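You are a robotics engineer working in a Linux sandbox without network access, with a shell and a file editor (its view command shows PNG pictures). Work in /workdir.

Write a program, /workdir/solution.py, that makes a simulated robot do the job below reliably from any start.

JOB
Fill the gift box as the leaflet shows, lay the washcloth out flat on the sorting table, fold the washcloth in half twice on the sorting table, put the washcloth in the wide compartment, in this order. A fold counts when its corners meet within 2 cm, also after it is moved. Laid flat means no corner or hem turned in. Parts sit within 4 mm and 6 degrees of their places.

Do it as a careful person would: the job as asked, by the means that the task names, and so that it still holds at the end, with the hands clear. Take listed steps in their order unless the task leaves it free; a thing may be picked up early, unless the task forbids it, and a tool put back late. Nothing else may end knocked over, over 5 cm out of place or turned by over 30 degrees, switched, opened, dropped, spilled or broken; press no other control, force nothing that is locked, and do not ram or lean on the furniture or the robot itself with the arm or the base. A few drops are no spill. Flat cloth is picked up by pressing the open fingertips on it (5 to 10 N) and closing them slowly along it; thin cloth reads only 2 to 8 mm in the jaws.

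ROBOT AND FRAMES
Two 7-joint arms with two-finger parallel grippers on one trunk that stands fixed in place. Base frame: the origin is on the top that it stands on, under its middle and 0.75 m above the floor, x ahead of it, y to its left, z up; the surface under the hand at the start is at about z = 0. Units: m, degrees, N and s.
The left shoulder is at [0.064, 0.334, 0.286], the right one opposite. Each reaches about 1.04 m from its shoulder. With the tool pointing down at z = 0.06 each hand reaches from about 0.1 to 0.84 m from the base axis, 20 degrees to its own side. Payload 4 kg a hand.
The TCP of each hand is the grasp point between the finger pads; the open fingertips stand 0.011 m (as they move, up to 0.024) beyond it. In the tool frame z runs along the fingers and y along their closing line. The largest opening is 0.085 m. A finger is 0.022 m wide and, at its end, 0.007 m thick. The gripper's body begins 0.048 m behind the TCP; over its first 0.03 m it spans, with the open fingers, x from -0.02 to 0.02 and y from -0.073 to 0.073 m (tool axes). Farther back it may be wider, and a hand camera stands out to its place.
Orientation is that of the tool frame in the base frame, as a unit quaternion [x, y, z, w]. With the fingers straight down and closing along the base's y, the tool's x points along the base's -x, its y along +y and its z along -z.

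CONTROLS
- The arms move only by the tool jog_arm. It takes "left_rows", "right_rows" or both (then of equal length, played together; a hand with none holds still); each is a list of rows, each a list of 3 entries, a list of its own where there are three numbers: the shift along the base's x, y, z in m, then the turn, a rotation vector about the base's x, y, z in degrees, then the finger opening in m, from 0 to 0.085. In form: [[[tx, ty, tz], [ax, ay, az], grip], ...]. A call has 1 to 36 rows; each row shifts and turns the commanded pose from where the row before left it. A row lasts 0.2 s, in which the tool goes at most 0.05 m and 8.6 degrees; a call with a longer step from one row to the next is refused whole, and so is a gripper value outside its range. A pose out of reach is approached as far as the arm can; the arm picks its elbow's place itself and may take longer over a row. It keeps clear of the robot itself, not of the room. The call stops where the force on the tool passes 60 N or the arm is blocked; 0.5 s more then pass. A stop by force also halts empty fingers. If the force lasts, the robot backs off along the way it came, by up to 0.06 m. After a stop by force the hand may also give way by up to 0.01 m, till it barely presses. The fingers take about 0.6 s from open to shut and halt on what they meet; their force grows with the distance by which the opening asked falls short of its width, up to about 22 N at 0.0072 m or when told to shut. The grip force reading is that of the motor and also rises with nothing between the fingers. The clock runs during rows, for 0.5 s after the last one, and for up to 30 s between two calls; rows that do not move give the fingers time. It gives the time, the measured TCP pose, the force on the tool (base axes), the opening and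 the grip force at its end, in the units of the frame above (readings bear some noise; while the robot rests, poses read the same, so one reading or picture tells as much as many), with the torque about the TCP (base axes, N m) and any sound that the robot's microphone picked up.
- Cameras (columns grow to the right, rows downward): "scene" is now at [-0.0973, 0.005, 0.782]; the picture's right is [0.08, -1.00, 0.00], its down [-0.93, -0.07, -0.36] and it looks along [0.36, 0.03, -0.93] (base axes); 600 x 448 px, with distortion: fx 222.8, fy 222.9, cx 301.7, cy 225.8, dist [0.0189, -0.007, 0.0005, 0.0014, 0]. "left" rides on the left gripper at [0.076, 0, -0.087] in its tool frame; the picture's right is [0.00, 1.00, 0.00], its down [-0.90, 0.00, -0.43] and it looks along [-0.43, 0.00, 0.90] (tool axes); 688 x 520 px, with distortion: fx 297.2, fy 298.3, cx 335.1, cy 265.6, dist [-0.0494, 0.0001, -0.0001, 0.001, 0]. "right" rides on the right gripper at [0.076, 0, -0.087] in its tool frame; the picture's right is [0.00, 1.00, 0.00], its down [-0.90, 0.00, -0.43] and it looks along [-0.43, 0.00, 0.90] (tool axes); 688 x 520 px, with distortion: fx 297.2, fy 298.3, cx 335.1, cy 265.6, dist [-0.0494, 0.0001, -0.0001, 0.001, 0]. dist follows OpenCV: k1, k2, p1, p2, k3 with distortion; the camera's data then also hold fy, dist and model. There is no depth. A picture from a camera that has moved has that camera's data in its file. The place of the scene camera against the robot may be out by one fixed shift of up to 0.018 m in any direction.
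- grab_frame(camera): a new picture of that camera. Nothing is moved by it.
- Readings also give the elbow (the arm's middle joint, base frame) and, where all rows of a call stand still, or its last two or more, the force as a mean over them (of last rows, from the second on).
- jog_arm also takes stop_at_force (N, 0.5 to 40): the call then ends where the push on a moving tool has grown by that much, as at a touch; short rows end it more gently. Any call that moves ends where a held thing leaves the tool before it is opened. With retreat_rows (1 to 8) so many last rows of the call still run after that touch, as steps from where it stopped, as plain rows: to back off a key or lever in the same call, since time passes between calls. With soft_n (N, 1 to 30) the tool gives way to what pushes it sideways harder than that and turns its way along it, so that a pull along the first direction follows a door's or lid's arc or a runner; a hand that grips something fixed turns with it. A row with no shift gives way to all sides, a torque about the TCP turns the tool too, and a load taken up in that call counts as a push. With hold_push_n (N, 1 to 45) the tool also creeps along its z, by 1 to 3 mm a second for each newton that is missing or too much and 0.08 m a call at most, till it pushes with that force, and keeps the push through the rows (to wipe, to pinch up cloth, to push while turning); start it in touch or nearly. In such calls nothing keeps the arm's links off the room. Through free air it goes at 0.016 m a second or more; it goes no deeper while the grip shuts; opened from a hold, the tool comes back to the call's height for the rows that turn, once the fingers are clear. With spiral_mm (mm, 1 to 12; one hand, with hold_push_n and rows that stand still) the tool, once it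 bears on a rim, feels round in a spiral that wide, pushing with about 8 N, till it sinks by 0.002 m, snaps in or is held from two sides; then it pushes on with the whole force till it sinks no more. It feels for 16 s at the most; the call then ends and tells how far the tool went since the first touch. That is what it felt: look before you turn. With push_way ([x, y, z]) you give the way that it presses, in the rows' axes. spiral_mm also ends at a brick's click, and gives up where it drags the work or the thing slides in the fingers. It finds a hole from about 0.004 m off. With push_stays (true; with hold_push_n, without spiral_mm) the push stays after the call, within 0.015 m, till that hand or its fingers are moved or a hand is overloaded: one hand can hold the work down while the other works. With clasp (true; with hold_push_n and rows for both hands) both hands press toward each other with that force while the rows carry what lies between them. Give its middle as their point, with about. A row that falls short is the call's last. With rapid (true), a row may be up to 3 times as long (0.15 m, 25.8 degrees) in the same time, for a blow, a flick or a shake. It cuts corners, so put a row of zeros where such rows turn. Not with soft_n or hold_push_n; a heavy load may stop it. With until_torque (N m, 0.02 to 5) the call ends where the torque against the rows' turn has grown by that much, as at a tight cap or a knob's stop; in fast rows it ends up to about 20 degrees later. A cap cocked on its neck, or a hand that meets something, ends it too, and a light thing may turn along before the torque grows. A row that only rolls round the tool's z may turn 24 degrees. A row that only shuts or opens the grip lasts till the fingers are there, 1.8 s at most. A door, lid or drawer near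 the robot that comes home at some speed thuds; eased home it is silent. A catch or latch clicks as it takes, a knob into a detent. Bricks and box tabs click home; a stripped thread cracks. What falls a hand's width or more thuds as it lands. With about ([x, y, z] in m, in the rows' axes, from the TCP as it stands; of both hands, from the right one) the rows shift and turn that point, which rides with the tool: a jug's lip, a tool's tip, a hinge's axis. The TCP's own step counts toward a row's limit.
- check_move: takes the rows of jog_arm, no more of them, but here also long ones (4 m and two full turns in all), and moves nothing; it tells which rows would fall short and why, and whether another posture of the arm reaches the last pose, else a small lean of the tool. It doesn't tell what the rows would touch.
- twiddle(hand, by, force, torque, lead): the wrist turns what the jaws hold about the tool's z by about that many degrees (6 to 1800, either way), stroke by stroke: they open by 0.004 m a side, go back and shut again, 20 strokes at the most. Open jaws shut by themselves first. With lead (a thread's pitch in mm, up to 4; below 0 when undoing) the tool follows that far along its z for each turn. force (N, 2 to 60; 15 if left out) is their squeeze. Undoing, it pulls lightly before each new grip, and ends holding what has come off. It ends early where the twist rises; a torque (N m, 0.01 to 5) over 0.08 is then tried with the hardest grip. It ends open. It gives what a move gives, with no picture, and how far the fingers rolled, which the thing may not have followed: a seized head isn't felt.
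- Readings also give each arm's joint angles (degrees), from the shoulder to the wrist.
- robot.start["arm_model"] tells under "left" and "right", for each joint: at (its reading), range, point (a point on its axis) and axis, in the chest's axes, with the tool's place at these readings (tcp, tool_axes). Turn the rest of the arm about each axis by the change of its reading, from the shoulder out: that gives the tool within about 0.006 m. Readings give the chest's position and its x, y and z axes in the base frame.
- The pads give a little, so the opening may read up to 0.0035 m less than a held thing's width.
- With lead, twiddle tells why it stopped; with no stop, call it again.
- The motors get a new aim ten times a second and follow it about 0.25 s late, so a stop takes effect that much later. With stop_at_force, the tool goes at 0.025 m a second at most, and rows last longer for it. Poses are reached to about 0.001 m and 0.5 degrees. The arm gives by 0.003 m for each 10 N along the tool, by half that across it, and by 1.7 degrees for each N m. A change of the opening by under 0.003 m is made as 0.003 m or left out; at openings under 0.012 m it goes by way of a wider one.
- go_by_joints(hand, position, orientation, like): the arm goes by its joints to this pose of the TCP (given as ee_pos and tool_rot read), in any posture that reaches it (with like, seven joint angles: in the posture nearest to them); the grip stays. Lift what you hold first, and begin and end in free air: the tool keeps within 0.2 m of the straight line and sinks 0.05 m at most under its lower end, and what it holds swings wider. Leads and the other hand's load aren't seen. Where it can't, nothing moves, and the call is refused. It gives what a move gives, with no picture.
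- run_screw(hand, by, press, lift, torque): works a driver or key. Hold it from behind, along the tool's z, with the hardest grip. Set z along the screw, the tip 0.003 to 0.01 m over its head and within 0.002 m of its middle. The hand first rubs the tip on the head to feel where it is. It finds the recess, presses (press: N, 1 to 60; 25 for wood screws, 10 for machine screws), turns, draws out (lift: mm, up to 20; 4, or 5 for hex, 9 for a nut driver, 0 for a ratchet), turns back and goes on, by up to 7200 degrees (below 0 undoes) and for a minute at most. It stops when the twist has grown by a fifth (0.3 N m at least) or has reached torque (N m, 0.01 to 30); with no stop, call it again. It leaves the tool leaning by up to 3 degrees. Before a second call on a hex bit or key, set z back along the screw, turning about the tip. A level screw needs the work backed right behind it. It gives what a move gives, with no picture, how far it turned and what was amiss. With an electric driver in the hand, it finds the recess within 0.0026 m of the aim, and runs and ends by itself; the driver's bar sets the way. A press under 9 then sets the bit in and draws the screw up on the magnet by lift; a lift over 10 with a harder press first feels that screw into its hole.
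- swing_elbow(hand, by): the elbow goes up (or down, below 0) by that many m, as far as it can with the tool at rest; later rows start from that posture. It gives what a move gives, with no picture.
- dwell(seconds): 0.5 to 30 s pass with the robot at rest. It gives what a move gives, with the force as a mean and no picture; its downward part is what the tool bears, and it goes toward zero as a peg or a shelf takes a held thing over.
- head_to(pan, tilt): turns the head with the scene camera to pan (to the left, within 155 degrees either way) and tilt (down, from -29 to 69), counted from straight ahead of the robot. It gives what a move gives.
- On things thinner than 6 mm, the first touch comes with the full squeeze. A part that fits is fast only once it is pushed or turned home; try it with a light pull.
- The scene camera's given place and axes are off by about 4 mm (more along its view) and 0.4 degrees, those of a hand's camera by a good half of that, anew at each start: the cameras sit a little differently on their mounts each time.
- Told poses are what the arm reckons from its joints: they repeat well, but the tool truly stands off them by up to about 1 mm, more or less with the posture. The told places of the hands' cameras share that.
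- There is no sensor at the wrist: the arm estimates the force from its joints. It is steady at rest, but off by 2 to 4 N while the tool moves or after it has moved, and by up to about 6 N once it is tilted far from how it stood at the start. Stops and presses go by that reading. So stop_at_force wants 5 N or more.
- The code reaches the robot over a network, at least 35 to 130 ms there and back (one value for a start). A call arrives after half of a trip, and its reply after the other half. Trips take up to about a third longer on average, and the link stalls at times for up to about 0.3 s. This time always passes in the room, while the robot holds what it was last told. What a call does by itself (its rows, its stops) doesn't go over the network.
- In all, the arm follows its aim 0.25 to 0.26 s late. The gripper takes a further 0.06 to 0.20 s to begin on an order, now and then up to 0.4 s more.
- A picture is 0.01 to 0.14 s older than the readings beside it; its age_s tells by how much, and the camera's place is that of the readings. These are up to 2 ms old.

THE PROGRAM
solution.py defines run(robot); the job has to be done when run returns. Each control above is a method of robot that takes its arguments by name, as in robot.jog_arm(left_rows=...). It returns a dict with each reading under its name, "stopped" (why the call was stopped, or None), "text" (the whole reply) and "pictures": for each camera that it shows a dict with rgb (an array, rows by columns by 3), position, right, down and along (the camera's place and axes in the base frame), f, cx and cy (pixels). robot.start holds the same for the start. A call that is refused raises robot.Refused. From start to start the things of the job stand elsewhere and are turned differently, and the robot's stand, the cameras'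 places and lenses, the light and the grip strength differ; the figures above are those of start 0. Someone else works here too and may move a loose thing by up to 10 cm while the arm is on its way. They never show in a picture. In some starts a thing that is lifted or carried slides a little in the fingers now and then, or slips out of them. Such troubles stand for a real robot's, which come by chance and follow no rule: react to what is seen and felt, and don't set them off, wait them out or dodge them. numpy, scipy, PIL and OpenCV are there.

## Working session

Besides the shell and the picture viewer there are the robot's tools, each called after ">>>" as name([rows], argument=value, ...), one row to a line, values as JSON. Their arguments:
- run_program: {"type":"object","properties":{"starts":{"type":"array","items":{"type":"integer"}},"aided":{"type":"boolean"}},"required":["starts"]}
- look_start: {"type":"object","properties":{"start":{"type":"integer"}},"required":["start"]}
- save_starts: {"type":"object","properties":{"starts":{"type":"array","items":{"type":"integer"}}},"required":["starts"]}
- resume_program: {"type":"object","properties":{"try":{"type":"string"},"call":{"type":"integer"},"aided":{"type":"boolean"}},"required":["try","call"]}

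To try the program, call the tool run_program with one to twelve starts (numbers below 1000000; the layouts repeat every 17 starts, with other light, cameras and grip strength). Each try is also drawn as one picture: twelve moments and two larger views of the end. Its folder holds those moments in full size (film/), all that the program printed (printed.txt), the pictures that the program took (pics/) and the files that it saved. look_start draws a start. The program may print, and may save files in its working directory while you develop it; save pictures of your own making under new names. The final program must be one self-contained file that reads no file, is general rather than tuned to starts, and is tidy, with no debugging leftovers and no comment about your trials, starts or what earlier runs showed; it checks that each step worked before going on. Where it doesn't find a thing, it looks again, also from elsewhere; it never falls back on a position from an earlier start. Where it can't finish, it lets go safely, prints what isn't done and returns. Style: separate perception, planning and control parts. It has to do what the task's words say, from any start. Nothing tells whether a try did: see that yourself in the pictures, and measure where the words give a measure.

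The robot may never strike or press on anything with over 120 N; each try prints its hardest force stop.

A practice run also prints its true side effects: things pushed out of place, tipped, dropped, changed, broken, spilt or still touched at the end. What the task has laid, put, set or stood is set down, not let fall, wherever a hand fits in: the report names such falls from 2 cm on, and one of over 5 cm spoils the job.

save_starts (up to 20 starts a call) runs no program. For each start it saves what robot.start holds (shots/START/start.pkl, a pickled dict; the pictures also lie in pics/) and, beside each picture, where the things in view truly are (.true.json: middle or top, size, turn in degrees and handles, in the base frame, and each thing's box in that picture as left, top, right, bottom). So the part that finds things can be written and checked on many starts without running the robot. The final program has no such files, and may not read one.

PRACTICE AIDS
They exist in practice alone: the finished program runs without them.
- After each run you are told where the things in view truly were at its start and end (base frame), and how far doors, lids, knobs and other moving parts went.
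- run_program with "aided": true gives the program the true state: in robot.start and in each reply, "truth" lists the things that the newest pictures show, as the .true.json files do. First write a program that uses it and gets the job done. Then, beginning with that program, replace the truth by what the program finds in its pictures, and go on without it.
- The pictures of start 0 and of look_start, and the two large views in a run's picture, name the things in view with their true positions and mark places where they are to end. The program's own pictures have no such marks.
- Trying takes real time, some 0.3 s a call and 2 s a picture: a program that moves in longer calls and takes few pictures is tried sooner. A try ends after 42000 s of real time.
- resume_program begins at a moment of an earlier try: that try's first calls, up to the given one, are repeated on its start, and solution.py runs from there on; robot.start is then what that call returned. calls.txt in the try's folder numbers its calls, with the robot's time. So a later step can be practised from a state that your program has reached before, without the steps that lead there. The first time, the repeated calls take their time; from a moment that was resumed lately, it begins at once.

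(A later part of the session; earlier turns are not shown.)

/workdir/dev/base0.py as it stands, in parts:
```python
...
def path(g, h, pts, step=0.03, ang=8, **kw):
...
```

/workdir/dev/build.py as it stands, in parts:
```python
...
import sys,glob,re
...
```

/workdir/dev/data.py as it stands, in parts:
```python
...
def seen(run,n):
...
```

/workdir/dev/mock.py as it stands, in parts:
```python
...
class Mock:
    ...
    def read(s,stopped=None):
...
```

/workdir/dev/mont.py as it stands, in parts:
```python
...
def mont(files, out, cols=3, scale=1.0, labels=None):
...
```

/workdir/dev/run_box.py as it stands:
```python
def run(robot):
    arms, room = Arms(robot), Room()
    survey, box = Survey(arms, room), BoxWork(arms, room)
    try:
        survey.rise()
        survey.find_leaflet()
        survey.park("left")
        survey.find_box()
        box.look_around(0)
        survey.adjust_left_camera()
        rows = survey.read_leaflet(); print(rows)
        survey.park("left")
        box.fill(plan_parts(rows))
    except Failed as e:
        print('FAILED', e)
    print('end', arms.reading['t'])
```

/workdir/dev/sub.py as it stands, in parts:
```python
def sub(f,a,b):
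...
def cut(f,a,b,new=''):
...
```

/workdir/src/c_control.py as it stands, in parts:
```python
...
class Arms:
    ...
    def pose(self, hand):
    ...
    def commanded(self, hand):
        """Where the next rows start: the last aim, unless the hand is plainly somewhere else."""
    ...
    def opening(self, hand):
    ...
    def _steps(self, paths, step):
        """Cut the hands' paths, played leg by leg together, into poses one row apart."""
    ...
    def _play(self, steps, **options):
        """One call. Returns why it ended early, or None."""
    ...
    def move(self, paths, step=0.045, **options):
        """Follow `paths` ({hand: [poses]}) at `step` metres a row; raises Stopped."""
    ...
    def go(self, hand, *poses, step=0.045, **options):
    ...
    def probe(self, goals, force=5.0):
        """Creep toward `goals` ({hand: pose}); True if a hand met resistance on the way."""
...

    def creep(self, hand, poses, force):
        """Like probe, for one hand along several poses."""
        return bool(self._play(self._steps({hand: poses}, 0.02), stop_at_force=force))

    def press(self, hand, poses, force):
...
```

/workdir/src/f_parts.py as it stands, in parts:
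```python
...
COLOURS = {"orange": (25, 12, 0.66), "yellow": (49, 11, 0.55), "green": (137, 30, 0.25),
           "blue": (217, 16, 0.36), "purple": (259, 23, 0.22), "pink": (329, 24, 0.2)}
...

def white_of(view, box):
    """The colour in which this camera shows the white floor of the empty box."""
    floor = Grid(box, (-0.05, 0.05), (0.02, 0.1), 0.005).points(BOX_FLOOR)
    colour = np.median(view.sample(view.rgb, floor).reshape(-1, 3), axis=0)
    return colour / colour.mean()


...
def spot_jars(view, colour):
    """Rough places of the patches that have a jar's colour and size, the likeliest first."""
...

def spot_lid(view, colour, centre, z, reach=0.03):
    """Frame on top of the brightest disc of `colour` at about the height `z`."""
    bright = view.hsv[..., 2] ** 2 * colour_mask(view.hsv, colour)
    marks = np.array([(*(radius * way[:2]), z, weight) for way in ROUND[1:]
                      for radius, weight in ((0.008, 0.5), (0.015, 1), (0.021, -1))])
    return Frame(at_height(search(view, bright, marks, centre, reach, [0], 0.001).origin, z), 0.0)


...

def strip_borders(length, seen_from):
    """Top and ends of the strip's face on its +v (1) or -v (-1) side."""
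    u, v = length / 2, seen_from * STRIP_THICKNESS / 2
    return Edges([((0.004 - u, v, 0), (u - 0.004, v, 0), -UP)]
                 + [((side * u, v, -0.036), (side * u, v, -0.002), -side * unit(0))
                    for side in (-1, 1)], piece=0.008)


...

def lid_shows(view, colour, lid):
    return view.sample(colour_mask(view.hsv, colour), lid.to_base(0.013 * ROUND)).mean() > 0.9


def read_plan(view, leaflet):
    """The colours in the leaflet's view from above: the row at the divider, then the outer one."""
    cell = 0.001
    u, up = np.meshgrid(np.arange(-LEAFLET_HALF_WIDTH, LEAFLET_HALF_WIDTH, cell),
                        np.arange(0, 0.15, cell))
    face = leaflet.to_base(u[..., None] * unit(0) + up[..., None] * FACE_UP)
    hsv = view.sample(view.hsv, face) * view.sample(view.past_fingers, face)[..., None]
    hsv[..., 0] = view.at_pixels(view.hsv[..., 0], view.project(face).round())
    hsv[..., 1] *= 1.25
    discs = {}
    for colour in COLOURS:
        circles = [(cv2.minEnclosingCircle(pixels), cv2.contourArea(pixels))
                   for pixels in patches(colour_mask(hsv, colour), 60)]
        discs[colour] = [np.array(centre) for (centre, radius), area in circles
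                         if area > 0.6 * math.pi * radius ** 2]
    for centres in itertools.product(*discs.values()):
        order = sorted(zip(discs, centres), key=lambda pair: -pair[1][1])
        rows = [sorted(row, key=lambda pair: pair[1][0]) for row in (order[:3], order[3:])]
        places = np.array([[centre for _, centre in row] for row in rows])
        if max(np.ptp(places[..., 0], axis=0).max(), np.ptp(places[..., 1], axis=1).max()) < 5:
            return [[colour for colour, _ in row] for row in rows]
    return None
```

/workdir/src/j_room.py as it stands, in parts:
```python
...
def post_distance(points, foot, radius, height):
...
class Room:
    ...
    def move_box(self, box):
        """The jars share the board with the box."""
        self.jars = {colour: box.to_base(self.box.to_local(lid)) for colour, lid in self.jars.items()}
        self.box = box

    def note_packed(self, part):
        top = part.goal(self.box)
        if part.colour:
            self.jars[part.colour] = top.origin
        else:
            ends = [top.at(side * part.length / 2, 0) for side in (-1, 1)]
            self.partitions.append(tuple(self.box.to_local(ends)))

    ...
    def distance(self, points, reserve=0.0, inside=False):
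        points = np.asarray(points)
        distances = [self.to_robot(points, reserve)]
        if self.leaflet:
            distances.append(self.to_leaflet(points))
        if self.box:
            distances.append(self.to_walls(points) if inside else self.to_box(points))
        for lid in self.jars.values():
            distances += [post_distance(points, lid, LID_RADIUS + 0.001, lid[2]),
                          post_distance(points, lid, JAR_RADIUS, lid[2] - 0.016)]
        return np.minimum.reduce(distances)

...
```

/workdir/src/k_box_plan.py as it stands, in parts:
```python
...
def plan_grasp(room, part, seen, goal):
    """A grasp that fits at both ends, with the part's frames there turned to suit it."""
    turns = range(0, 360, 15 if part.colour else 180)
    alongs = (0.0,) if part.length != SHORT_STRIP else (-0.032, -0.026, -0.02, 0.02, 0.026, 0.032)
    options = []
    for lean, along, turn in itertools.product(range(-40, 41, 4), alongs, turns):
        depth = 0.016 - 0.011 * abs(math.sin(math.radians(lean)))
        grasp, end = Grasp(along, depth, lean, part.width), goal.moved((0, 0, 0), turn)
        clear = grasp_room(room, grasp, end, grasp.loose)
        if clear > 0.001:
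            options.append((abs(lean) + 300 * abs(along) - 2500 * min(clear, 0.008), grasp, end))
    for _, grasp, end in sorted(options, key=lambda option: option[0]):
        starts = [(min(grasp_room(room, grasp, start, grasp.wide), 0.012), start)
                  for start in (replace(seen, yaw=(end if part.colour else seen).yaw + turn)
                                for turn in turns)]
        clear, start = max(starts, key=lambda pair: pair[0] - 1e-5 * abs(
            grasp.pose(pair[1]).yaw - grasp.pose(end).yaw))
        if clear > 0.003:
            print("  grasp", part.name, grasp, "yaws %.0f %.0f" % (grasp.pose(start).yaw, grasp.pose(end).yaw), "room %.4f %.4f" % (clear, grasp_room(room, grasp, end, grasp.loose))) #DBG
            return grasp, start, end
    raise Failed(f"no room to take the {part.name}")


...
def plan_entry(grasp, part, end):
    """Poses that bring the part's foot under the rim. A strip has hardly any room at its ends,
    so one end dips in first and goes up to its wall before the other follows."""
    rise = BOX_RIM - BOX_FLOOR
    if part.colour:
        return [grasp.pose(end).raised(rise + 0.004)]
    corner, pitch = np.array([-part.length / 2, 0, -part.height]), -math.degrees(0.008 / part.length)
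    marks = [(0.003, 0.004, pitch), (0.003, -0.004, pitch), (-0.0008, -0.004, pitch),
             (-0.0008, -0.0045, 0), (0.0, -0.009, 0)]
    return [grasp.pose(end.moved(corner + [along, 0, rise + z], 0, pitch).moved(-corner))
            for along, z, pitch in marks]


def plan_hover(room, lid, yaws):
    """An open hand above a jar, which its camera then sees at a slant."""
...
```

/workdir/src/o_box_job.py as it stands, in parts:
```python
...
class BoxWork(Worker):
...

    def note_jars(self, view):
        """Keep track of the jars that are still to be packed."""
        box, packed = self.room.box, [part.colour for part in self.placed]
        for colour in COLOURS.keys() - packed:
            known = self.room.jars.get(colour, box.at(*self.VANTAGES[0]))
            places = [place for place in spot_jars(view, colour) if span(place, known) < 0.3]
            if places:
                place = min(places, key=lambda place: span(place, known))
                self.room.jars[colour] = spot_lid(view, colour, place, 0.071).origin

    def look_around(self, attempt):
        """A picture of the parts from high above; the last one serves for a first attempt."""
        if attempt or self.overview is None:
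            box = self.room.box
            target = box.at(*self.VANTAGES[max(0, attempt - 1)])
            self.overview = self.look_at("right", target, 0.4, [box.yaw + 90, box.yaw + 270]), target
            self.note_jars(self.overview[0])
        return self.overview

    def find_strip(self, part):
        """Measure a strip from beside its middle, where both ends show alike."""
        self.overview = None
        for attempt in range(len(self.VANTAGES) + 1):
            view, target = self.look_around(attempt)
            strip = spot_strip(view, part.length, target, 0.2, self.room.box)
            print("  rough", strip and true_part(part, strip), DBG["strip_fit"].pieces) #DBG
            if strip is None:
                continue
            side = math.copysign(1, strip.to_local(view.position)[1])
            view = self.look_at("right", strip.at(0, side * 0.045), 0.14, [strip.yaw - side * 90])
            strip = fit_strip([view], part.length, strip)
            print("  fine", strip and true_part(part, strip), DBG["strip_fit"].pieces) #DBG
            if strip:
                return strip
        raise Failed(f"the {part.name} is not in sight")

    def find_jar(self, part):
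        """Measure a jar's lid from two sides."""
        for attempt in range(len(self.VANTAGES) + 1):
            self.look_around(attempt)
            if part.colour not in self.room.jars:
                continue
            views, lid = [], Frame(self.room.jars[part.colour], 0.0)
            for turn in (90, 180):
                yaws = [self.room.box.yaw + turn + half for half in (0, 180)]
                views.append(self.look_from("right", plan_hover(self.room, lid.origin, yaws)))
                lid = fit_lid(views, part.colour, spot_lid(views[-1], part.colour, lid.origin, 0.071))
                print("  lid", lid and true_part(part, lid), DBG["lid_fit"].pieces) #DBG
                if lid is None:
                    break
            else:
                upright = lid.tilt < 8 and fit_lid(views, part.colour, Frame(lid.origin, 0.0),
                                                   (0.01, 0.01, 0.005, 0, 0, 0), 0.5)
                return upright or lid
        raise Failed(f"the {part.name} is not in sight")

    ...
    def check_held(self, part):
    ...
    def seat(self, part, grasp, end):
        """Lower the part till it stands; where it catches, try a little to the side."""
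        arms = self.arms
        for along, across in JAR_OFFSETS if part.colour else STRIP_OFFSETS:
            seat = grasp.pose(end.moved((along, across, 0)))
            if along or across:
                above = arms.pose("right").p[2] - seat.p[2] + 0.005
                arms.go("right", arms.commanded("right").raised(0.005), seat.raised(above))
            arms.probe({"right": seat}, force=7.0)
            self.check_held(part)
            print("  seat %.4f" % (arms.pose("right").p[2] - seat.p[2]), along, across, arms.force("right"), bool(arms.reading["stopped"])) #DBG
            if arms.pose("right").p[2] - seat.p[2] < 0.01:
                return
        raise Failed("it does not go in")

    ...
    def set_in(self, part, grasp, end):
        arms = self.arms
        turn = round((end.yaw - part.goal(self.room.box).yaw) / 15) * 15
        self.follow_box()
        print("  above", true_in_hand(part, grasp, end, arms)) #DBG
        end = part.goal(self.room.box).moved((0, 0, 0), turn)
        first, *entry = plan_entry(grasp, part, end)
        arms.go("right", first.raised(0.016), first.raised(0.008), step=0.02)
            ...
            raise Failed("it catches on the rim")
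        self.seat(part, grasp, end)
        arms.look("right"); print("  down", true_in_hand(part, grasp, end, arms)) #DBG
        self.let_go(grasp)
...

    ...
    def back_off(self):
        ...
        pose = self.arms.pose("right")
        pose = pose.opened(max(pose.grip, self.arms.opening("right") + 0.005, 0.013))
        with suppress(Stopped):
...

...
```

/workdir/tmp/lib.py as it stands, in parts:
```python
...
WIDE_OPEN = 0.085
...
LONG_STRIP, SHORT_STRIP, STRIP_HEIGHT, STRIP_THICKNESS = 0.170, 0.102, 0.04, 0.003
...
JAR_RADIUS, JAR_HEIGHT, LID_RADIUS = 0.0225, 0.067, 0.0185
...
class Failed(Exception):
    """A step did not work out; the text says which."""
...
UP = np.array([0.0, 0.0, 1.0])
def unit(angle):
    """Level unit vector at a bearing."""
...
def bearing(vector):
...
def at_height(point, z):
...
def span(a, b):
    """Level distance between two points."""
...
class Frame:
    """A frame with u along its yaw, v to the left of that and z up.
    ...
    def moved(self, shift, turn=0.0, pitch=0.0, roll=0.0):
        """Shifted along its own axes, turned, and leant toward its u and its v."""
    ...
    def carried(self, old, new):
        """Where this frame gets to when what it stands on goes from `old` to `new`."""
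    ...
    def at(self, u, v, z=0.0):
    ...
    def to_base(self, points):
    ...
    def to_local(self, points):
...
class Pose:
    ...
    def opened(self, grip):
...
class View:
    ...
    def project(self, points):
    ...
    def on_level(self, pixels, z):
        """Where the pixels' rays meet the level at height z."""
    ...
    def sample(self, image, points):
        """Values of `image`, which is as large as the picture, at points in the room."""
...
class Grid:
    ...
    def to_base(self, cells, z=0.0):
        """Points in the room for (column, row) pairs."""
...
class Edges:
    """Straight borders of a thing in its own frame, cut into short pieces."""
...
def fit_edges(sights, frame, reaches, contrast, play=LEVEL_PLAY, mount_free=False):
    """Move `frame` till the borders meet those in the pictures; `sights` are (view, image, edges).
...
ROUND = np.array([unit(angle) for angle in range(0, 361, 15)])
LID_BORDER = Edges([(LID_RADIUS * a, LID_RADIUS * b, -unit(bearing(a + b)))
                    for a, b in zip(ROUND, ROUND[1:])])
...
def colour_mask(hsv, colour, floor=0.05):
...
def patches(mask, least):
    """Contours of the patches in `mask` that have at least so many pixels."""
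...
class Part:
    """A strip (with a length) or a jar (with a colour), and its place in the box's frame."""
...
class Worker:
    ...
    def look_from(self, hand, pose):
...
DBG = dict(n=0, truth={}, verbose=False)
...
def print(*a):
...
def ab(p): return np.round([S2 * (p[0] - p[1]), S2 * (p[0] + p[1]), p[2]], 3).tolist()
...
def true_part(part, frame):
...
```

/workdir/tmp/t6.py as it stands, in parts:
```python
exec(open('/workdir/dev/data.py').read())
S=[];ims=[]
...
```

View /workdir/tmp/m.jpg

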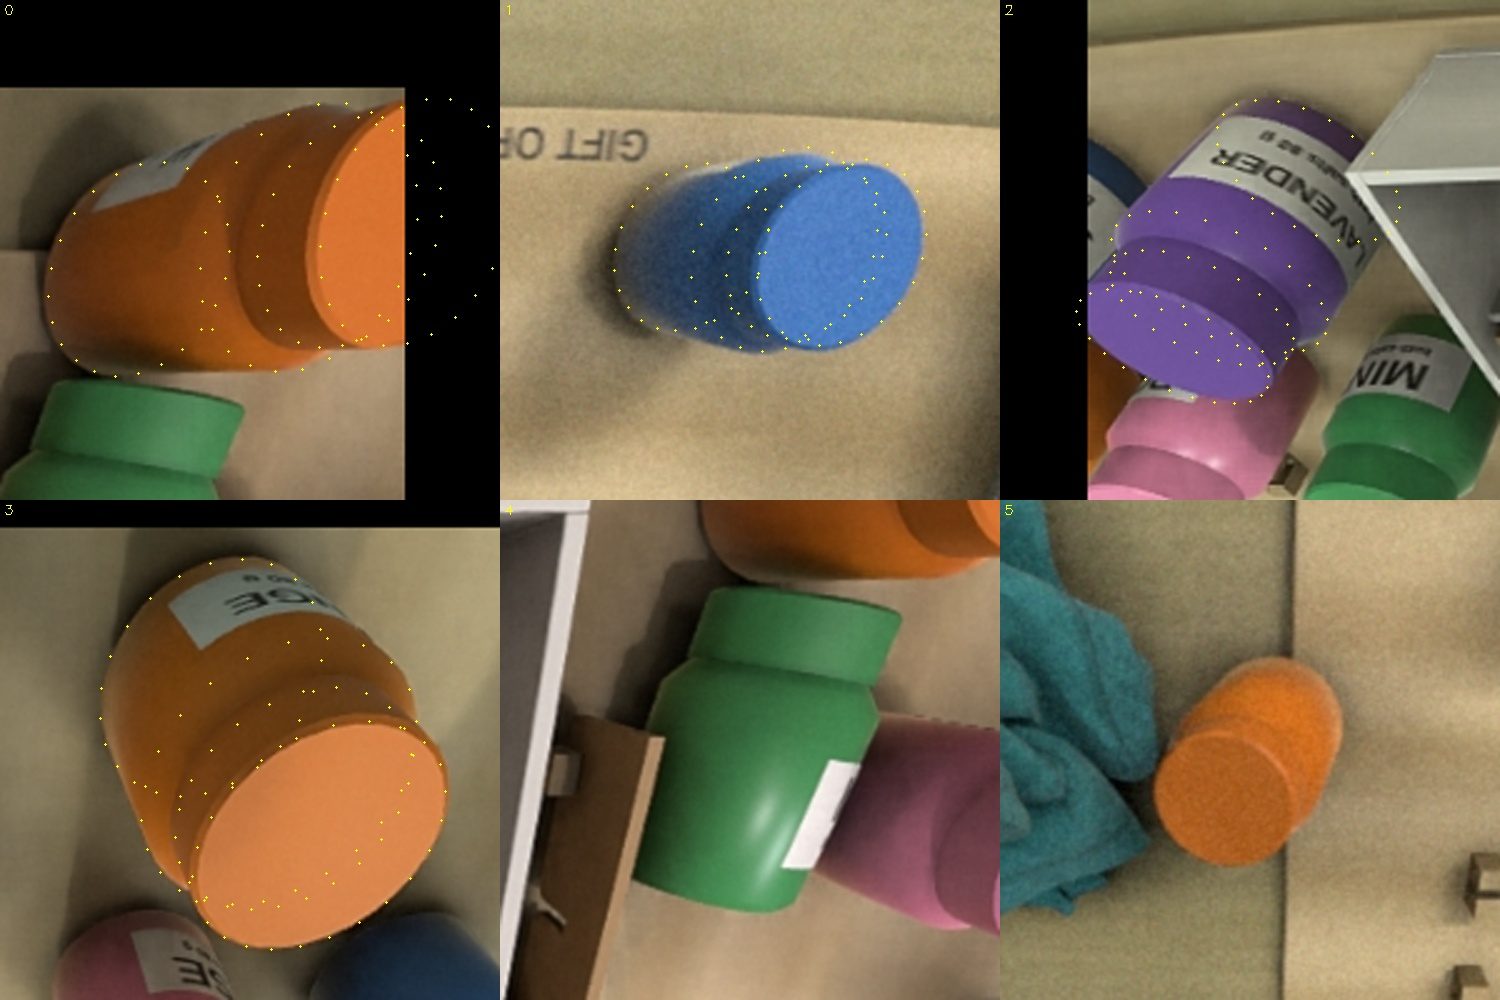

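```bash
cd /workdir; cat > tmp/t.py <<'EOF'
exec(open('/workdir/dev/data.py').read())
import re,time
np.set_printoptions(precision=1,suppress=True)
JAR_HULL = np.concatenate([radius * ROUND[1:] + UP * z for radius, z in
                           ((LID_RADIUS, 0), (JAR_RADIUS, -0.02), (JAR_RADIUS, 0.001 - JAR_HEIGHT))])
def fit_jar(views, colour, place, leans=((0,0,0),)):
    ways, reaches = ROUND[1:, :2].T, []
    for view in views:
        near = [pixels for pixels in patches(colour_mask(view.hsv, colour), 30)
                if span(view.on_level(pixels.mean(0), 0.05)[0], place) < 0.06]
        if not near:
            return None
        reaches.append((np.concatenate(near) @ ways).max(0) + 0.5)
    def frame(state):
        lean = at_height(state[3:], 0) * 1000
        return Frame(state[:3], 0.0, lean).moved((0, 0, JAR_HEIGHT / 2))
    def misses(state):
        hull = frame(state).to_base(JAR_HULL)
        return np.concatenate([(view.project(hull) @ ways).max(0) - reach for view, reach in zip(views, reaches)])
    def cost(state):
        m=misses(state); return m
    best=None
    for lean in leans:
        state=np.r_[at_height(place,0.04),np.array(lean[:2])/1000]
        for slack in (4,1):
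            r=least_squares(lambda s: np.r_[misses(s),(s[2]-0.038)/0.005],state,loss='cauchy',f_scale=slack,x_scale=0.01); state=r.x
        if best is None or r.cost<best.cost: best=r
    return frame(best.x),(abs(misses(best.x))<1.5).mean(),misses(best.x)
for r in ['043_start0','043_start3','044_start100','044_start102']:
    col=None; L=[]
    for l in open(f'runs/{r}/log.txt'):
        m=re.match(r'\[(\d+)\] (\w+) jar t',l)
        if m: col=m.group(2)
        if '  lid ' in l: L.append((int(re.match(r'\[(\d+)',l).group(1)),col,l.strip()))
    for (n,c,l),(n2,c2,l2) in zip(L,L[1:]+[(0,0,0)]):
        if n2==n+1 and c2==c: ns=(n,n2)
        elif 'None' in l: ns=(n,); l2=l
        else: continue
        V=[seen(r,k) for k in ns]; t=V[-1].T[c+' jar'][0]; DBG['truth']=V[-1].T
        t0=time.time(); o=fit_jar(V,c,np.array(t['centre'])+[0.008,-0.005,0])
        print(r,ns,c,o and (true_part(Part(c+' jar',0,colour=c),o[0]),'%.2f'%o[1],'%.1f'%np.median(o[2])),'| old',l2[10:],'%.2fs'%(time.time()-t0))
EOF
python3 tmp/t.py
```

```text
043_start0 (34, 35) pink ('[0.3, -1.8, -1.1] y0.0 t0/7.0@-66', '0.60', '0.2') | old  [-0.2, -1.4, 0.7] y0.0 t0/3.6@-87 46 0.06s
043_start0 (42, 43) yellow ('[1.2, 0.6, 0.2] y0.0 t12/11.9@-58', '0.71', '0.3') | old  [-1.8, -0.2, -0.6] y0.0 t12/13.1@-98 43 0.06s
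043_start0 (50,) green ('[-2.0, 2.2, -14.9] y0.0 t0/31.0@-89', '0.79', '0.0') | old  None 43 0.03s
043_start0 (52, 53) green ('[2.4, -0.1, -1.6] y0.0 t0/7.8@-25', '0.65', '0.2') | old  [-0.8, 0.7, 0.8] y0.0 t0/0.7@178 38 0.04s
043_start0 (60, 61) purple ('[2.3, -0.2, -1.2] y0.0 t0/6.2@-15', '0.65', '0.3') | old  [-0.2, -1.4, 1.1] y0.0 t0/3.1@-103 45 0.04s
043_start0 (68, 69) orange ('[-0.3, -1.3, -0.4] y0.0 t14/17.8@-13', '0.75', '0.7') | old  [-1.3, 1.3, -0.7] y0.0 t14/15.5@6 34 0.07s
043_start3 (34, 35) pink ('[3.4, -1.2, -1.3] y0.0 t0/9.8@-16', '0.62', '0.2') | old  [0.1, -2.1, 0.8] y0.0 t0/3.1@-85 45 0.07s
043_start3 (42, 43) yellow ('[0.0, -0.2, 0.8] y0.0 t16/14.0@-76', '0.83', '0.3') | old  [-1.5, -0.5, -1.0] y0.0 t16/16.5@-93 44 0.03s
043_start3 (50, 51) green ('[2.9, 0.3, -1.8] y0.0 t0/7.3@-8', '0.71', '0.2') | old  [-1.2, -0.8, 0.1] y0.0 t0/2.7@-132 45 0.06s
043_start3 (58, 59) purple ('[-1.1, -2.0, -1.8] y0.0 t0/6.0@-81', '0.62', '0.3') | old  [-0.6, -2.9, 0.3] y0.0 t0/6.1@-82 35 0.04s
043_start3 (67, 68) orange ('[1.0, -3.4, 1.0] y0.0 t0/7.1@-63', '0.67', '0.2') | old  [-1.9, 2.0, -0.6] y0.0 t0/5.7@129 38 0.05s
043_start3 (70, 71) orange ('[0.6, -3.4, 0.6] y0.0 t0/7.0@-71', '0.67', '0.2') | old  [-1.9, 1.5, -0.9] y0.0 t0/4.5@140 37 0.05s
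043_start3 (78, 79) blue ('[2.0, -0.2, -0.5] y0.0 t0/6.6@-2', '0.73', '0.1') | old  [-1.9, -1.0, -0.0] y0.0 t0/3.5@223 45 0.05s
044_start100 (27, 28) pink ('[2.3, -2.5, -1.0] y0.0 t0/6.6@-70', '0.69', '0.3') | old  [1.9, -2.3, 0.5] y0.0 t0/4.2@-86 46 0.05s
044_start100 (34, 35) yellow ('[1.4, -1.1, -0.9] y0.0 t0/2.6@-31', '0.88', '0.1') | old  [0.9, 0.1, -0.3] y0.0 t0/0.9@65 38 0.03s
044_start100 (41, 42) green ('[5.2, -0.0, -1.6] y0.0 t0/8.2@-8', '0.69', '0.1') | old  [1.4, -1.7, 0.1] y0.0 t0/3.8@-96 45 0.07s
044_start100 (48, 49) purple ('[3.6, -0.4, -1.2] y0.0 t0/6.8@-11', '0.73', '0.3') | old  [0.8, -1.7, 0.9] y0.0 t0/3.4@-104 47 0.05s
044_start100 (55, 56) orange ('[4.7, -1.3, -0.2] y0.0 t0/9.2@-15', '0.65', '0.2') | old  [-0.5, 1.3, -0.6] y0.0 t0/4.1@131 44 0.05s
044_start100 (62, 63) blue ('[3.1, -0.3, -0.4] y0.0 t0/6.8@-7', '0.73', '0.2') | old  [-0.7, -0.8, 0.8] y0.0 t0/3.0@211 43 0.59s
044_start102 (45, 46) pink ('[3.1, -1.7, -1.8] y0.0 t0/8.4@-25', '0.60', '0.1') | old  [1.0, -2.9, 0.5] y0.0 t0/4.7@-75 42 0.04s
044_start102 (52, 53) yellow ('[3.2, -0.6, 1.1] y0.0 t12/12.1@-55', '0.67', '0.3') | old  [0.8, -1.5, -0.2] y0.0 t12/13.8@-89 44 0.04s
044_start102 (59, 60) green ('[3.6, -1.0, -1.5] y0.0 t0/7.2@-19', '0.67', '0.3') | old  [0.7, -1.2, 0.9] y0.0 t0/1.4@-89 44 0.04s
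044_start102 (66, 67) purple ('[2.6, -0.7, -1.4] y0.0 t0/7.2@-15', '0.65', '0.2') | old  [-0.4, 0.1, 0.4] y0.0 t0/0.8@119 41 0.04s
044_start102 (73,) orange ('[-0.9, -3.6, 0.6] y0.0 t14/13.2@-23', '1.00', '0.1') | old  None 14 0.02s
044_start102 (75,) orange ('[-2.0, -5.0, 5.3] y0.0 t14/13.6@-12', '0.96', '0.1') | old  None 14 0.02s
044_start102 (77,) orange ('[-0.9, -3.8, 2.2] y0.0 t14/13.3@-21', '1.00', '0.2') | old  None 12 0.02s
044_start102 (79,) orange ('[-1.0, -3.2, -0.0] y0.0 t14/12.8@-23', '1.00', '0.1') | old  None 11 0.02s
044_start102 (81,) orange ('[-1.2, -3.1, -0.0] y0.0 t14/13.5@-24', '0.92', '0.1') | old  None 12 0.02s
044_start102 (83,) orange ('[-1.5, -2.4, 1.0] y0.0 t14/9.9@-17', '0.96', '0.1') | old  None 12 0.03s
```

```bash
cd /workdir; cat > tmp/t2.py <<'EOF'
exec(open('/workdir/dev/data.py').read())
ims=[]
for r,n,c in (('043_start3',34,'pink'),('043_start3',35,'pink'),('044_start100',41,'green'),('044_start100',42,'green'),('044_start100',55,'orange'),('044_start100',56,'orange'),('044_start102',66,'purple'),('044_start102',53,'yellow')):
    v=seen(r,n); t=v.T[c+' jar'][0]
    f=Frame(np.array(t['centre'])+UP*0.0335,0)
    q=v.project(np.array(t['centre'])).astype(int)
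    im=cv2.copyMakeBorder(cv2.convertScaleAbs(v.rgb[:,:,::-1].copy(),alpha=1.4),70,70,70,70,0)[q[1]:q[1]+140,q[0]:q[0]+140]
    im=cv2.resize(im,None,fx=2.6,fy=2.6,interpolation=cv2.INTER_CUBIC)
    if not t['tilt']:
      for rad,z in ((LID_RADIUS,0),(JAR_RADIUS,-0.02),(JAR_RADIUS,-0.066)):
        for p in (v.project(f.to_base(rad*ROUND+UP*z))-q+70.5)*2.6-0.5: cv2.circle(im,tuple(p.astype(int).tolist()),1,(0,255,255),-1)
    for px in patches(colour_mask(v.hsv,c),30): cv2.polylines(im,[((px-q+70.5)*2.6-0.5).astype(np.int32)],True,(255,255,255),1)
    ims.append(im)
mont(ims,'tmp/m.jpg',4,1)
EOF
python3 tmp/t2.py
```

```text
(no output)
```

View /workdir/tmp/m.jpg

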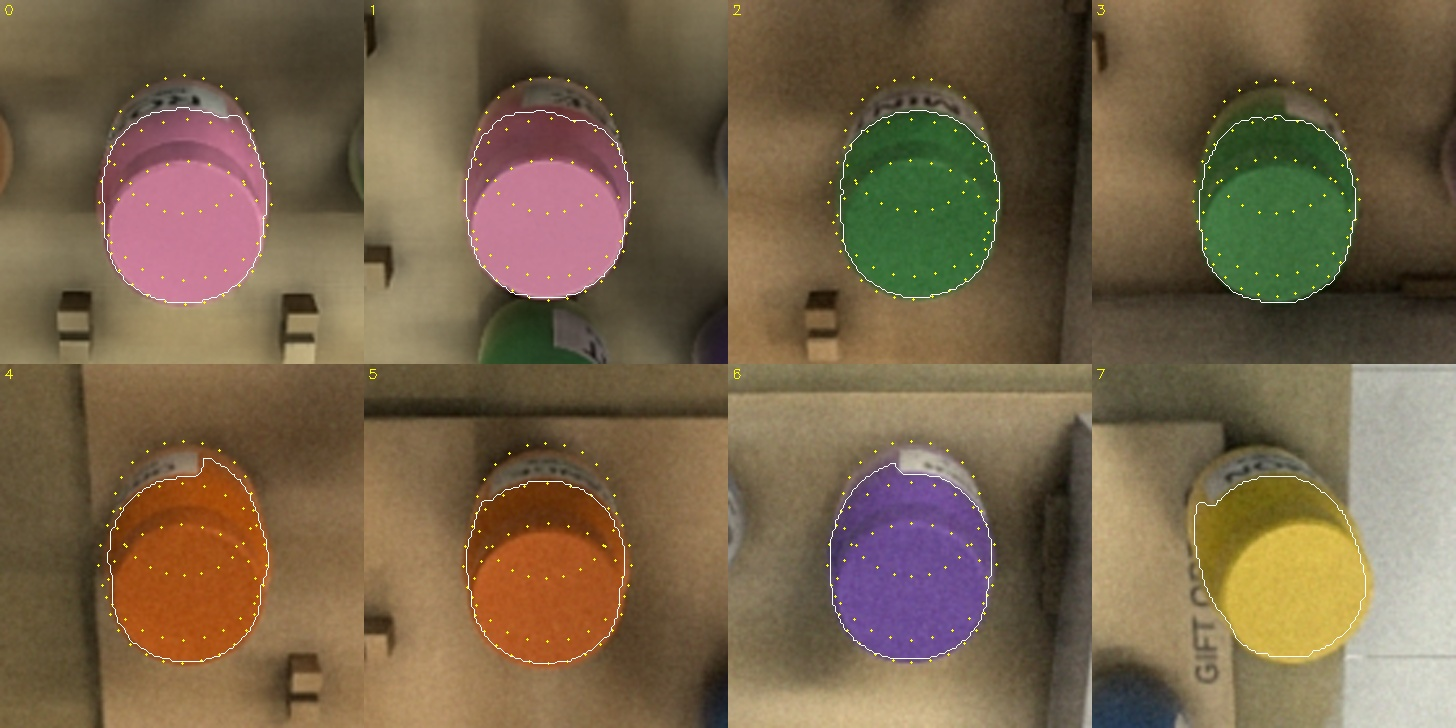

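```bash
cd /workdir; cat > tmp/t.py <<'EOF'
exec(open('/workdir/dev/data.py').read())
import re,time
np.set_printoptions(precision=1,suppress=True)
JAR_HULL = np.concatenate([radius * ROUND[1:] + UP * z for radius, z in
                           ((LID_RADIUS, 0), (JAR_RADIUS, -0.02), (JAR_RADIUS, -0.028), (JAR_RADIUS, 0.001 - JAR_HEIGHT))])
def rough_jar(views, colour, place, leans=((0,0,0),)):
    ways, reaches = ROUND[1:, :2].T, []
    for view in views:
        near = [pixels for pixels in patches(colour_mask(view.hsv, colour), 30)
                if span(view.on_level(pixels.mean(0), 0.05)[0], place) < 0.06]
        if not near:
            return None
        reaches.append((np.concatenate(near) @ ways).max(0) + 0.8)
    def frame(state):
        lean = at_height(state[3:], 0) * 1000
        return Frame(state[:3], 0.0, lean).moved((0, 0, JAR_HEIGHT / 2))
    def misses(state):
        hull = frame(state).to_base(JAR_HULL)
        out=[]
        for view, reach in zip(views, reaches):
            model=view.project(hull) @ ways
            out+= [np.clip(reach, model[:72].max(0), model.max(0))-reach]
        return np.concatenate(out)
    best=None
    for lean in leans:
        state=np.r_[at_height(place,0.04),np.array(lean[:2])/1000]
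        for slack in (4,1):
            r=least_squares(lambda s: np.r_[misses(s),(s[2]-0.038)/0.004,s[3:]/0.015],state,loss='cauchy',f_scale=slack,x_scale=0.01); state=r.x
        if best is None or r.cost<best.cost: best=r
    return frame(best.x),(abs(misses(best.x))<1.5).mean(),misses(best.x)
def fit_lid2(views, colour, lid, play=(0.01, 0.01, 0.005, 0, 15, 15), W=0.3):
    sights = []
    for view in views:
        middle = lid.to_base(0.01 * ROUND)
        own = np.median(view.sample(view.log_rgb, middle), axis=0)
        off = view.log_rgb - own
        sights.append((view, -np.sqrt(np.linalg.norm(off, axis=2) + 0.3), LID_BORDER))
        toward = bearing(lid.to_local(view.position))
        flanks = Edges([(JAR_RADIUS*unit(toward+s*a)-UP*0.021, JAR_RADIUS*unit(toward+s*(a+12))-UP*0.021, -unit(toward+s*(a+6))) for s in (-1,1) for a in range(60,108,12)])
        sights.append((view, -np.sqrt(off.std(2)*2 + 0.3), flanks))
    fit = fit_edges(sights, lid, (0.004, 0.002, 0.001), 0.02, play)
    return fit
for r in ['043_start0','043_start3','044_start100','044_start102']:
    col=None; L=[]
    for l in open(f'runs/{r}/log.txt'):
        m=re.match(r'\[(\d+)\] (\w+) jar t',l)
        if m: col=m.group(2)
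        if '  lid ' in l: L.append((int(re.match(r'\[(\d+)',l).group(1)),col,l.strip()))
    for (n,c,l),(n2,c2,l2) in zip(L,L[1:]+[(0,0,0)]):
        if n2==n+1 and c2==c: ns=(n,n2)
        elif 'None' in l: ns=(n,); l2=l
        else: continue
        V=[seen(r,k) for k in ns]; t=V[-1].T[c+' jar'][0]; DBG['truth']=V[-1].T; P_=Part(c+' jar',0,colour=c)
        o=rough_jar(V,c,np.array(t['centre'])+[0.008,-0.005,0])
        f=fit_lid2(V,c,o[0])
        print(r[4:],ns,c,true_part(P_,o[0]).replace('y0.0 ',''),'%.2f'%o[1],'| new',true_part(P_,f.frame).replace('y0.0 ',''),f.pieces,'| old',l2[10:].replace('y0.0 ',''))
EOF
python3 tmp/t.py
```

```text
start0 (34, 35) pink [-0.9, 0.7, -0.9] t0/1.1@177 1.00 | new [-0.8, 0.2, 0.5] t0/1.2@-127 61 | old  [-0.2, -1.4, 0.7] t0/3.6@-87 46
start0 (42, 43) yellow [-0.6, 0.5, 0.0] t12/10.0@-81 1.00 | new [-1.9, -0.5, -0.5] t12/13.8@-98 55 | old  [-1.8, -0.2, -0.6] t12/13.1@-98 43
start0 (50,) green [-1.9, 0.0, 1.2] t0/4.4@118 1.00 | new [-1.9, 2.9, -1.1] t0/1.7@186 29 | old  None 43
start0 (52, 53) green [-0.4, 0.1, -1.5] t0/2.4@-85 0.94 | new [-0.3, 0.2, 0.8] t0/0.9@-87 52 | old  [-0.8, 0.7, 0.8] t0/0.7@178 38
start0 (60, 61) purple [-0.7, 0.1, -1.2] t0/1.8@187 0.98 | new [-0.5, -0.5, 1.1] t0/1.8@-131 60 | old  [-0.2, -1.4, 1.1] t0/3.1@-103 45
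start0 (68, 69) orange [1.7, 0.8, -0.1] t14/25.4@11 0.94 | new [0.1, 0.2, -1.0] t14/17.9@-2 48 | old  [-1.3, 1.3, -0.7] t14/15.5@6 34
start3 (34, 35) pink [-0.5, -0.7, -1.0] t0/1.0@-104 0.98 | new [-0.8, -0.9, 0.7] t0/1.5@209 59 | old  [0.1, -2.1, 0.8] t0/3.1@-85 45
start3 (42, 43) yellow [-1.1, -0.8, 0.3] t16/15.0@-89 1.00 | new [-1.1, -1.3, -0.9] t16/17.7@-91 58 | old  [-1.5, -0.5, -1.0] t16/16.5@-93 44
start3 (50, 51) green [-0.6, 0.8, -1.6] t0/1.7@143 1.00 | new [-0.6, -0.3, 0.5] t0/1.5@-130 58 | old  [-1.2, -0.8, 0.1] t0/2.7@-132 45
start3 (58, 59) purple [-1.9, -0.5, -1.6] t0/2.2@217 0.90 | new [-1.5, -1.1, 0.5] t0/2.8@-103 52 | old  [-0.6, -2.9, 0.3] t0/6.1@-82 35
start3 (67, 68) orange [0.6, -1.1, 0.9] t0/1.9@-20 1.00 | new [-0.6, -1.1, 0.3] t0/2.2@-125 48 | old  [-1.9, 2.0, -0.6] t0/5.7@129 38
start3 (70, 71) orange [0.4, -0.6, 0.6] t0/1.2@12 0.98 | new [-0.9, -0.8, -0.0] t0/2.6@214 52 | old  [-1.9, 1.5, -0.9] t0/4.5@140 37
start3 (78, 79) blue [-1.0, 0.2, -0.4] t0/1.4@120 1.00 | new [-1.1, -1.0, 0.3] t0/2.7@-121 56 | old  [-1.9, -1.0, -0.0] t0/3.5@223 45
start100 (27, 28) pink [1.7, 0.4, -0.7] t0/1.7@100 1.00 | new [1.6, -0.5, 0.4] t0/1.0@-101 60 | old  [1.9, -2.3, 0.5] t0/4.2@-86 46
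start100 (34, 35) yellow [1.3, -0.8, -1.1] t0/1.8@-16 0.98 | new [0.9, -0.9, 0.1] t0/1.1@-71 50 | old  [0.9, 0.1, -0.3] t0/0.9@65 38
start100 (41, 42) green [1.3, 0.4, -1.5] t0/1.3@161 0.96 | new [1.6, -0.6, 0.2] t0/1.8@-94 58 | old  [1.4, -1.7, 0.1] t0/3.8@-96 45
start100 (48, 49) purple [0.3, 0.4, -1.0] t0/2.3@146 1.00 | new [0.9, -0.7, 1.0] t0/1.6@-112 64 | old  [0.8, -1.7, 0.9] t0/3.4@-104 47
start100 (55, 56) orange [1.5, -0.6, 0.0] t0/1.4@-15 1.00 | new [0.1, -0.1, -0.1] t0/2.1@156 55 | old  [-0.5, 1.3, -0.6] t0/4.1@131 44
start100 (62, 63) blue [0.7, 0.0, -0.5] t0/1.2@9 0.98 | new [-0.4, -1.0, 1.0] t0/2.8@220 54 | old  [-0.7, -0.8, 0.8] t0/3.0@211 43
start102 (45, 46) pink [-0.4, -0.3, -1.4] t0/1.7@145 1.00 | new [-0.2, -1.0, 0.3] t0/1.3@-126 57 | old  [1.0, -2.9, 0.5] t0/4.7@-75 42
start102 (52, 53) yellow [1.4, -0.6, 0.8] t12/9.9@-75 1.00 | new [0.6, -1.5, -0.1] t12/13.8@-90 53 | old  [0.8, -1.5, -0.2] t12/13.8@-89 44
start102 (59, 60) green [0.5, -0.2, -1.2] t0/1.4@159 0.94 | new [0.9, -1.1, 1.0] t0/1.3@-72 57 | old  [0.7, -1.2, 0.9] t0/1.4@-89 44
start102 (66, 67) purple [-0.5, -0.7, -1.0] t0/1.7@220 0.98 | new [-0.3, -0.5, 0.7] t0/0.7@-132 53 | old  [-0.4, 0.1, 0.4] t0/0.8@119 41
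start102 (73,) orange [2.2, 0.3, 0.2] t14/23.0@17 1.00 | new [0.0, -0.8, 0.7] t14/14.1@7 28 | old  None 14
start102 (75,) orange [0.7, -0.2, 2.9] t14/24.0@26 1.00 | new [1.1, 0.3, 2.6] t14/21.4@25 25 | old  None 14
start102 (77,) orange [2.4, 0.3, 2.0] t14/23.9@20 1.00 | new [-0.1, -0.9, 1.2] t14/14.3@7 28 | old  None 12
start102 (79,) orange [1.3, -0.9, -0.8] t14/18.1@3 1.00 | new [0.2, -0.2, 0.1] t14/14.6@8 28 | old  None 11
start102 (81,) orange [1.8, 0.1, -0.3] t14/21.8@13 1.00 | new [0.0, 0.9, -0.7] t14/14.7@13 26 | old  None 12
start102 (83,) orange [0.2, -0.9, -0.3] t14/13.4@3 1.00 | new [0.2, -1.3, -0.7] t14/15.1@-1 27 | old  None 12
```

```bash
cd /workdir; cat > tmp/ed.py <<'EOF'
import sys; sys.path.insert(0,'/workdir/dev')
from sub import *
cut('f_parts.py','def spot_lid(','def strip_borders(','''def outline_jar(views, colour, place):
    """The frame on the lid of the jar near `place`, by its coloured silhouette; or None.

    The lid and the shoulder have to fill the silhouette; label and shadow may hide the rest.
    """
    ways, reaches = ROUND[1:, :2].T, []
    for view in views:
        near = [pixels for pixels in patches(colour_mask(view.hsv, colour), 30)
                if span(view.on_level(pixels.mean(0), 0.05)[0], place) < 0.06]
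        if not near:
            return None
        reaches.append((np.concatenate(near) @ ways).max(0) + 0.8)

    def frame(state):
        return Frame(state[:3], 0.0, at_height(state[3:], 0) * 1000).moved((0, 0, JAR_HEIGHT / 2))

    def misses(state):
        models = [view.project(frame(state).to_base(JAR_HULL)) @ ways for view in views]
        return np.concatenate([np.clip(reach, model[:-len(ways.T)].max(0), model.max(0)) - reach
                               for model, reach in zip(models, reaches)])

    state = guess = np.r_[at_height(place, 0.038), 0, 0]
    for slack in (4, 1):
        state = least_squares(lambda s: np.r_[misses(s), (s - guess)[2:] / [0.004, 0.015, 0.015]],
                              state, loss="cauchy", f_scale=slack, x_scale=0.01).x
    return frame(state) if (abs(misses(state)) < 1.5).mean() > 0.6 else None


def fit_lid(views, colour, lid, play=(0.01, 0.01, 0.005, 0, 15, 15)):
    """The frame on the jar's lid near `lid`, by the lid's rim and the jar's flanks; or None."""
    if lid is None or not all(lid_shows(view, colour, lid) for view in views):
        return None
    sights = []
    for view in views:
        unlike = view.log_rgb - np.median(view.sample(view.log_rgb, lid.to_base(0.01 * ROUND)), axis=0)
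        ways = bearing(lid.to_local(view.position)) + np.r_[-108:-60:12, 60:108:12]
        flanks = Edges([(JAR_RADIUS * unit(way) - UP * 0.021, JAR_RADIUS * unit(way + 12) - UP * 0.021,
                         -unit(way + 6)) for way in ways])
        sights += [(view, -np.sqrt(np.linalg.norm(unlike, axis=2) + 0.3), LID_BORDER),
                   (view, -np.sqrt(2 * unlike.std(2) + 0.3), flanks)]
    fit = fit_edges(sights, lid, (0.004, 0.002, 0.001), 0.02, play)
    DBG["lid_fit"] = fit #DBG
    return fit.frame if fit.pieces > 18 * len(views) else None


def lid_shows(view, colour, lid):
    coloured = colour_mask(view.hsv, colour) & view.past_fingers
    return view.sample(coloured, lid.to_base(0.012 * ROUND)).mean() > 0.9


''')
cut('f_parts.py','def lid_shows(view, colour, lid):\n    return','def read_plan(')
sub('f_parts.py','''

def white_of(''','''JAR_HULL = np.concatenate([radius * ROUND[1:] - UP * depth for radius, depth in (
    (LID_RADIUS, 0), (JAR_RADIUS, 0.02), (JAR_RADIUS, 0.028), (JAR_RADIUS, JAR_HEIGHT))])


def white_of(''')
sub('j_room.py','''            distances += [post_distance(points, lid, LID_RADIUS + 0.001, lid[2]),
                          post_distance(points, lid, JAR_RADIUS, lid[2] - 0.016)]
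''','''            local = lid.to_local(points)
            distances += [np.maximum(post_distance(local, (0, 0), radius, top), -JAR_HEIGHT - local[..., 2])
                          for radius, top in ((LID_RADIUS + 0.001, 0.0), (JAR_RADIUS, -0.016))]
''')
sub('j_room.py','{colour: box.to_base(self.box.to_local(lid)) for colour','{colour: lid.carried(self.box, box) for colour')
sub('j_room.py','self.jars[part.colour] = top.origin','self.jars[part.colour] = top')
cut('o_box_job.py','    def note_jars(','    def look_around(','''    def note_jars(self, view):
        """Keep track of the jars that are still to be packed."""
        jars = self.room.jars
        for colour in COLOURS.keys() - {part.colour for part in self.placed}:
            known = jars[colour].origin if colour in jars else self.room.box.at(*self.VANTAGES[0])
            for place in sorted(spot_jars(view, colour), key=lambda place: span(place, known)):
                lid = span(place, known) < 0.3 and outline_jar([view], colour, place)
                if lid:
                    jars[colour] = lid
                    break

''')
cut('o_box_job.py','            views, lid = [], Frame(','        raise Failed(f"the {part.name} is not in sight")\n\n    def take','''            views, lid = [], self.room.jars[part.colour]
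            for turn in (90, 180):
                yaws = [self.room.box.yaw + turn + half for half in (0, 180)]
                views.append(self.look_from("right", plan_hover(self.room, lid.origin, yaws)))
                lid = fit_lid(views, part.colour, outline_jar(views, part.colour, lid.origin))
                print("  lid", lid and (true_part(part, lid), DBG["lid_fit"].pieces)) #DBG
                if lid is None:
                    break
            else:
                upright = Frame(lid.origin, 0.0) if lid.tilt < 5 else None
                return fit_lid(views, part.colour, upright, (0.01, 0.01, 0.005, 0, 0, 0)) or lid
''')
# trim, slow probing
sub('c_control.py','''    def creep(self, hand, poses, force):
        """Like probe, for one hand along several poses."""
        return bool(self._play(self._steps({hand: poses}, 0.02), stop_at_force=force))
''','''    def creep(self, hand, poses, force, step=0.02):
        """Like probe, for one hand along several poses; short steps make the touch gentle."""
        try:
            self.move({hand: poses}, step, stop_at_force=force)
        except Stopped:
            return True
        return False

    def trim(self, hand):
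        """Make up for what the hand lags behind its aim, sideways and in yaw."""
        aim, now = self.commanded(hand), self.pose(hand)
        self.go(hand, replace(aim, p=aim.p + at_height(aim.p - now.p, 0), yaw=2 * aim.yaw - now.yaw))
        self.aim[hand] = aim
        print("   trim", np.round(ab((aim.p - now.p) * 1e3), 1), "%.2f" % (aim.yaw - now.yaw), "->", np.round(ab((aim.p - self.pose(hand).p) * 1e3), 1), "%.2f" % (aim.yaw - self.pose(hand).yaw)) #DBG
''')
sub('k_box_plan.py','''             (-0.0008, -0.0045, 0), (0.0, -0.009, 0)]''','''             (-0.0008, -0.004, 0), (0.0, -0.0045, 0)]''')
sub('k_box_plan.py','''        depth = 0.016 - 0.011 * abs(math.sin(math.radians(lean)))
''','''        depth = (0.024 if part.length == LONG_STRIP else 0.016) - 0.011 * abs(math.sin(math.radians(lean)))
''')
sub('o_box_job.py','''            arms.probe({"right": seat}, force=7.0)
            self.check_held(part)
''','''            arms.creep("right", [seat], 7.0, 0.02 if part.colour else 0.0018)
            self.check_held(part)
''')
sub('o_box_job.py','''        self.seat(part, grasp, end)
        arms.look''','''        arms.trim("right")
        self.seat(part, grasp, end)
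        print("   end off", np.round(ab((arms.pose("right").p - grasp.pose(end).p) * 1e3), 1), "%.2f" % (arms.pose("right").yaw - grasp.pose(end).yaw)) #DBG
        arms.look''')
sub('o_box_job.py','pose.opened(max(pose.grip, self.arms.opening("right") + 0.005, 0.013))','pose.opened(max(pose.grip, min(self.arms.opening("right") + 0.01, WIDE_OPEN)))')
EOF
python3 tmp/ed.py; python3 dev/build.py dev/run_box.py; python3 -c "import solution"; grep -n "spot_lid" src/*.py; grep -n "short strip t" -A16 runs/044_start102/log.txt | cut -c1-200 | head -50
```

```text
14:[14] short strip t 58.5
15-[15]   rough [0.1, 0.2, 0.0] y0.1 t0/0.0@45 20
16-[16]   fine [0.6, -0.1, 0.0] y0.0 t0/0.0@45 20
17-[16]   grasp short strip Grasp(along=0.026, depth=0.015232678788814622, lean=-4, width=0.003) yaws 135 45 room 0.0120 0.0130
18-[16]   gripped 0.0028 [ 0.4 -0.2  0.8]
19-[17]   lifted [-0.3, -0.7, -0.0] y-0.4 t0/0.1@-90 op 0.0028
20-[17]    jog right t 73.7 [0.668, -0.008, 0.142] goal [0.499, -0.125, 0.142] yaw 96/45 F [-1.8  0.1  0.2] op 0.0 stopped in row 6 (right hand): the held thing left the tool; the commanded pose is no
21-[17] The short strip needs another try: stopped in row 6 (right hand): the held thing left the tool; the commanded pose is now the measured one
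22-[18]    truth [{'name': 'short strip', 'centre': [0.495, -0.551, 0.028], 'size': [0.102, 0.003, 0.04], 'yaw': -45.0, 'tilt': 0, 'foot_top_z': [0.008, 0.048]}, {'name': 'short strip', 'centre': [0.4
23-[19]   rough None 4
24-[20]   rough None 8
25-[21]   rough None 5
26-[22]   rough [1.0, 1.2, -2.0] y0.3 t0/0.0@45 17
27-[23]   fine [0.8, 0.5, -2.0] y0.2 t0/0.0@45 16
28-[23]   grasp short strip Grasp(along=0.026, depth=0.015232678788814622, lean=-4, width=0.003) yaws 111 45 room 0.0120 0.0130
29-[23]   gripped 0.0028 [-0.8  2.1  0.7]
30-[24]   lifted [0.0, -0.5, -2.0] y0.3 t0/0.2@-133 op 0.0028
--
36:[27] short strip t 105.2
37-[28]   rough None 4
38-[29]   rough [-73.3, 70.1, 0.0] y-36.2 t0/0.0@45 11
39-[30]   fine None 4
40-[31]   rough None 2
41-[32]   rough [0.9, 0.4, 0.0] y0.5 t0/0.0@45 20
42-[33]   fine [-0.1, -0.1, 0.0] y0.1 t0/0.0@45 20
43-[33]   grasp short strip Grasp(along=-0.026, depth=0.016, lean=0, width=0.003) yaws 135 45 room 0.0066 0.0130
44-[33]   gripped 0.0028 [-0.6 -0.3 -0.9]
45-[33]    jog right t 135.2 [0.765, -0.039, 0.137] goal [0.765, -0.04, 0.142] yaw 135/135 F [-1.7  1.6  0.4] op 0.0 stopped in row 4 (right hand): the held thing left the tool; the commanded pose is 
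46-[33] The short strip needs another try: stopped in row 4 (right hand): the held thing left the tool; the commanded pose is now the measured one
47-[34]    truth [{'name': 'short strip', 'centre': [0.497, -0.553, 0.028], 'size': [0.102, 0.003, 0.04], 'yaw': -45.0, 'tilt': 0, 'foot_top_z': [0.008, 0.048]}, {'name': 'short strip', 'centre': [0.2
48-[35]   rough [-80.8, 78.5, 0.0] y2.0 t0/0.0@45 11
49-[36]   fine None 5
50-[37]   rough None 3
51-[38]   rough None 4
52-[39]   rough [2.3, 0.6, 0.0] y1.1 t0/0.0@45 20
```

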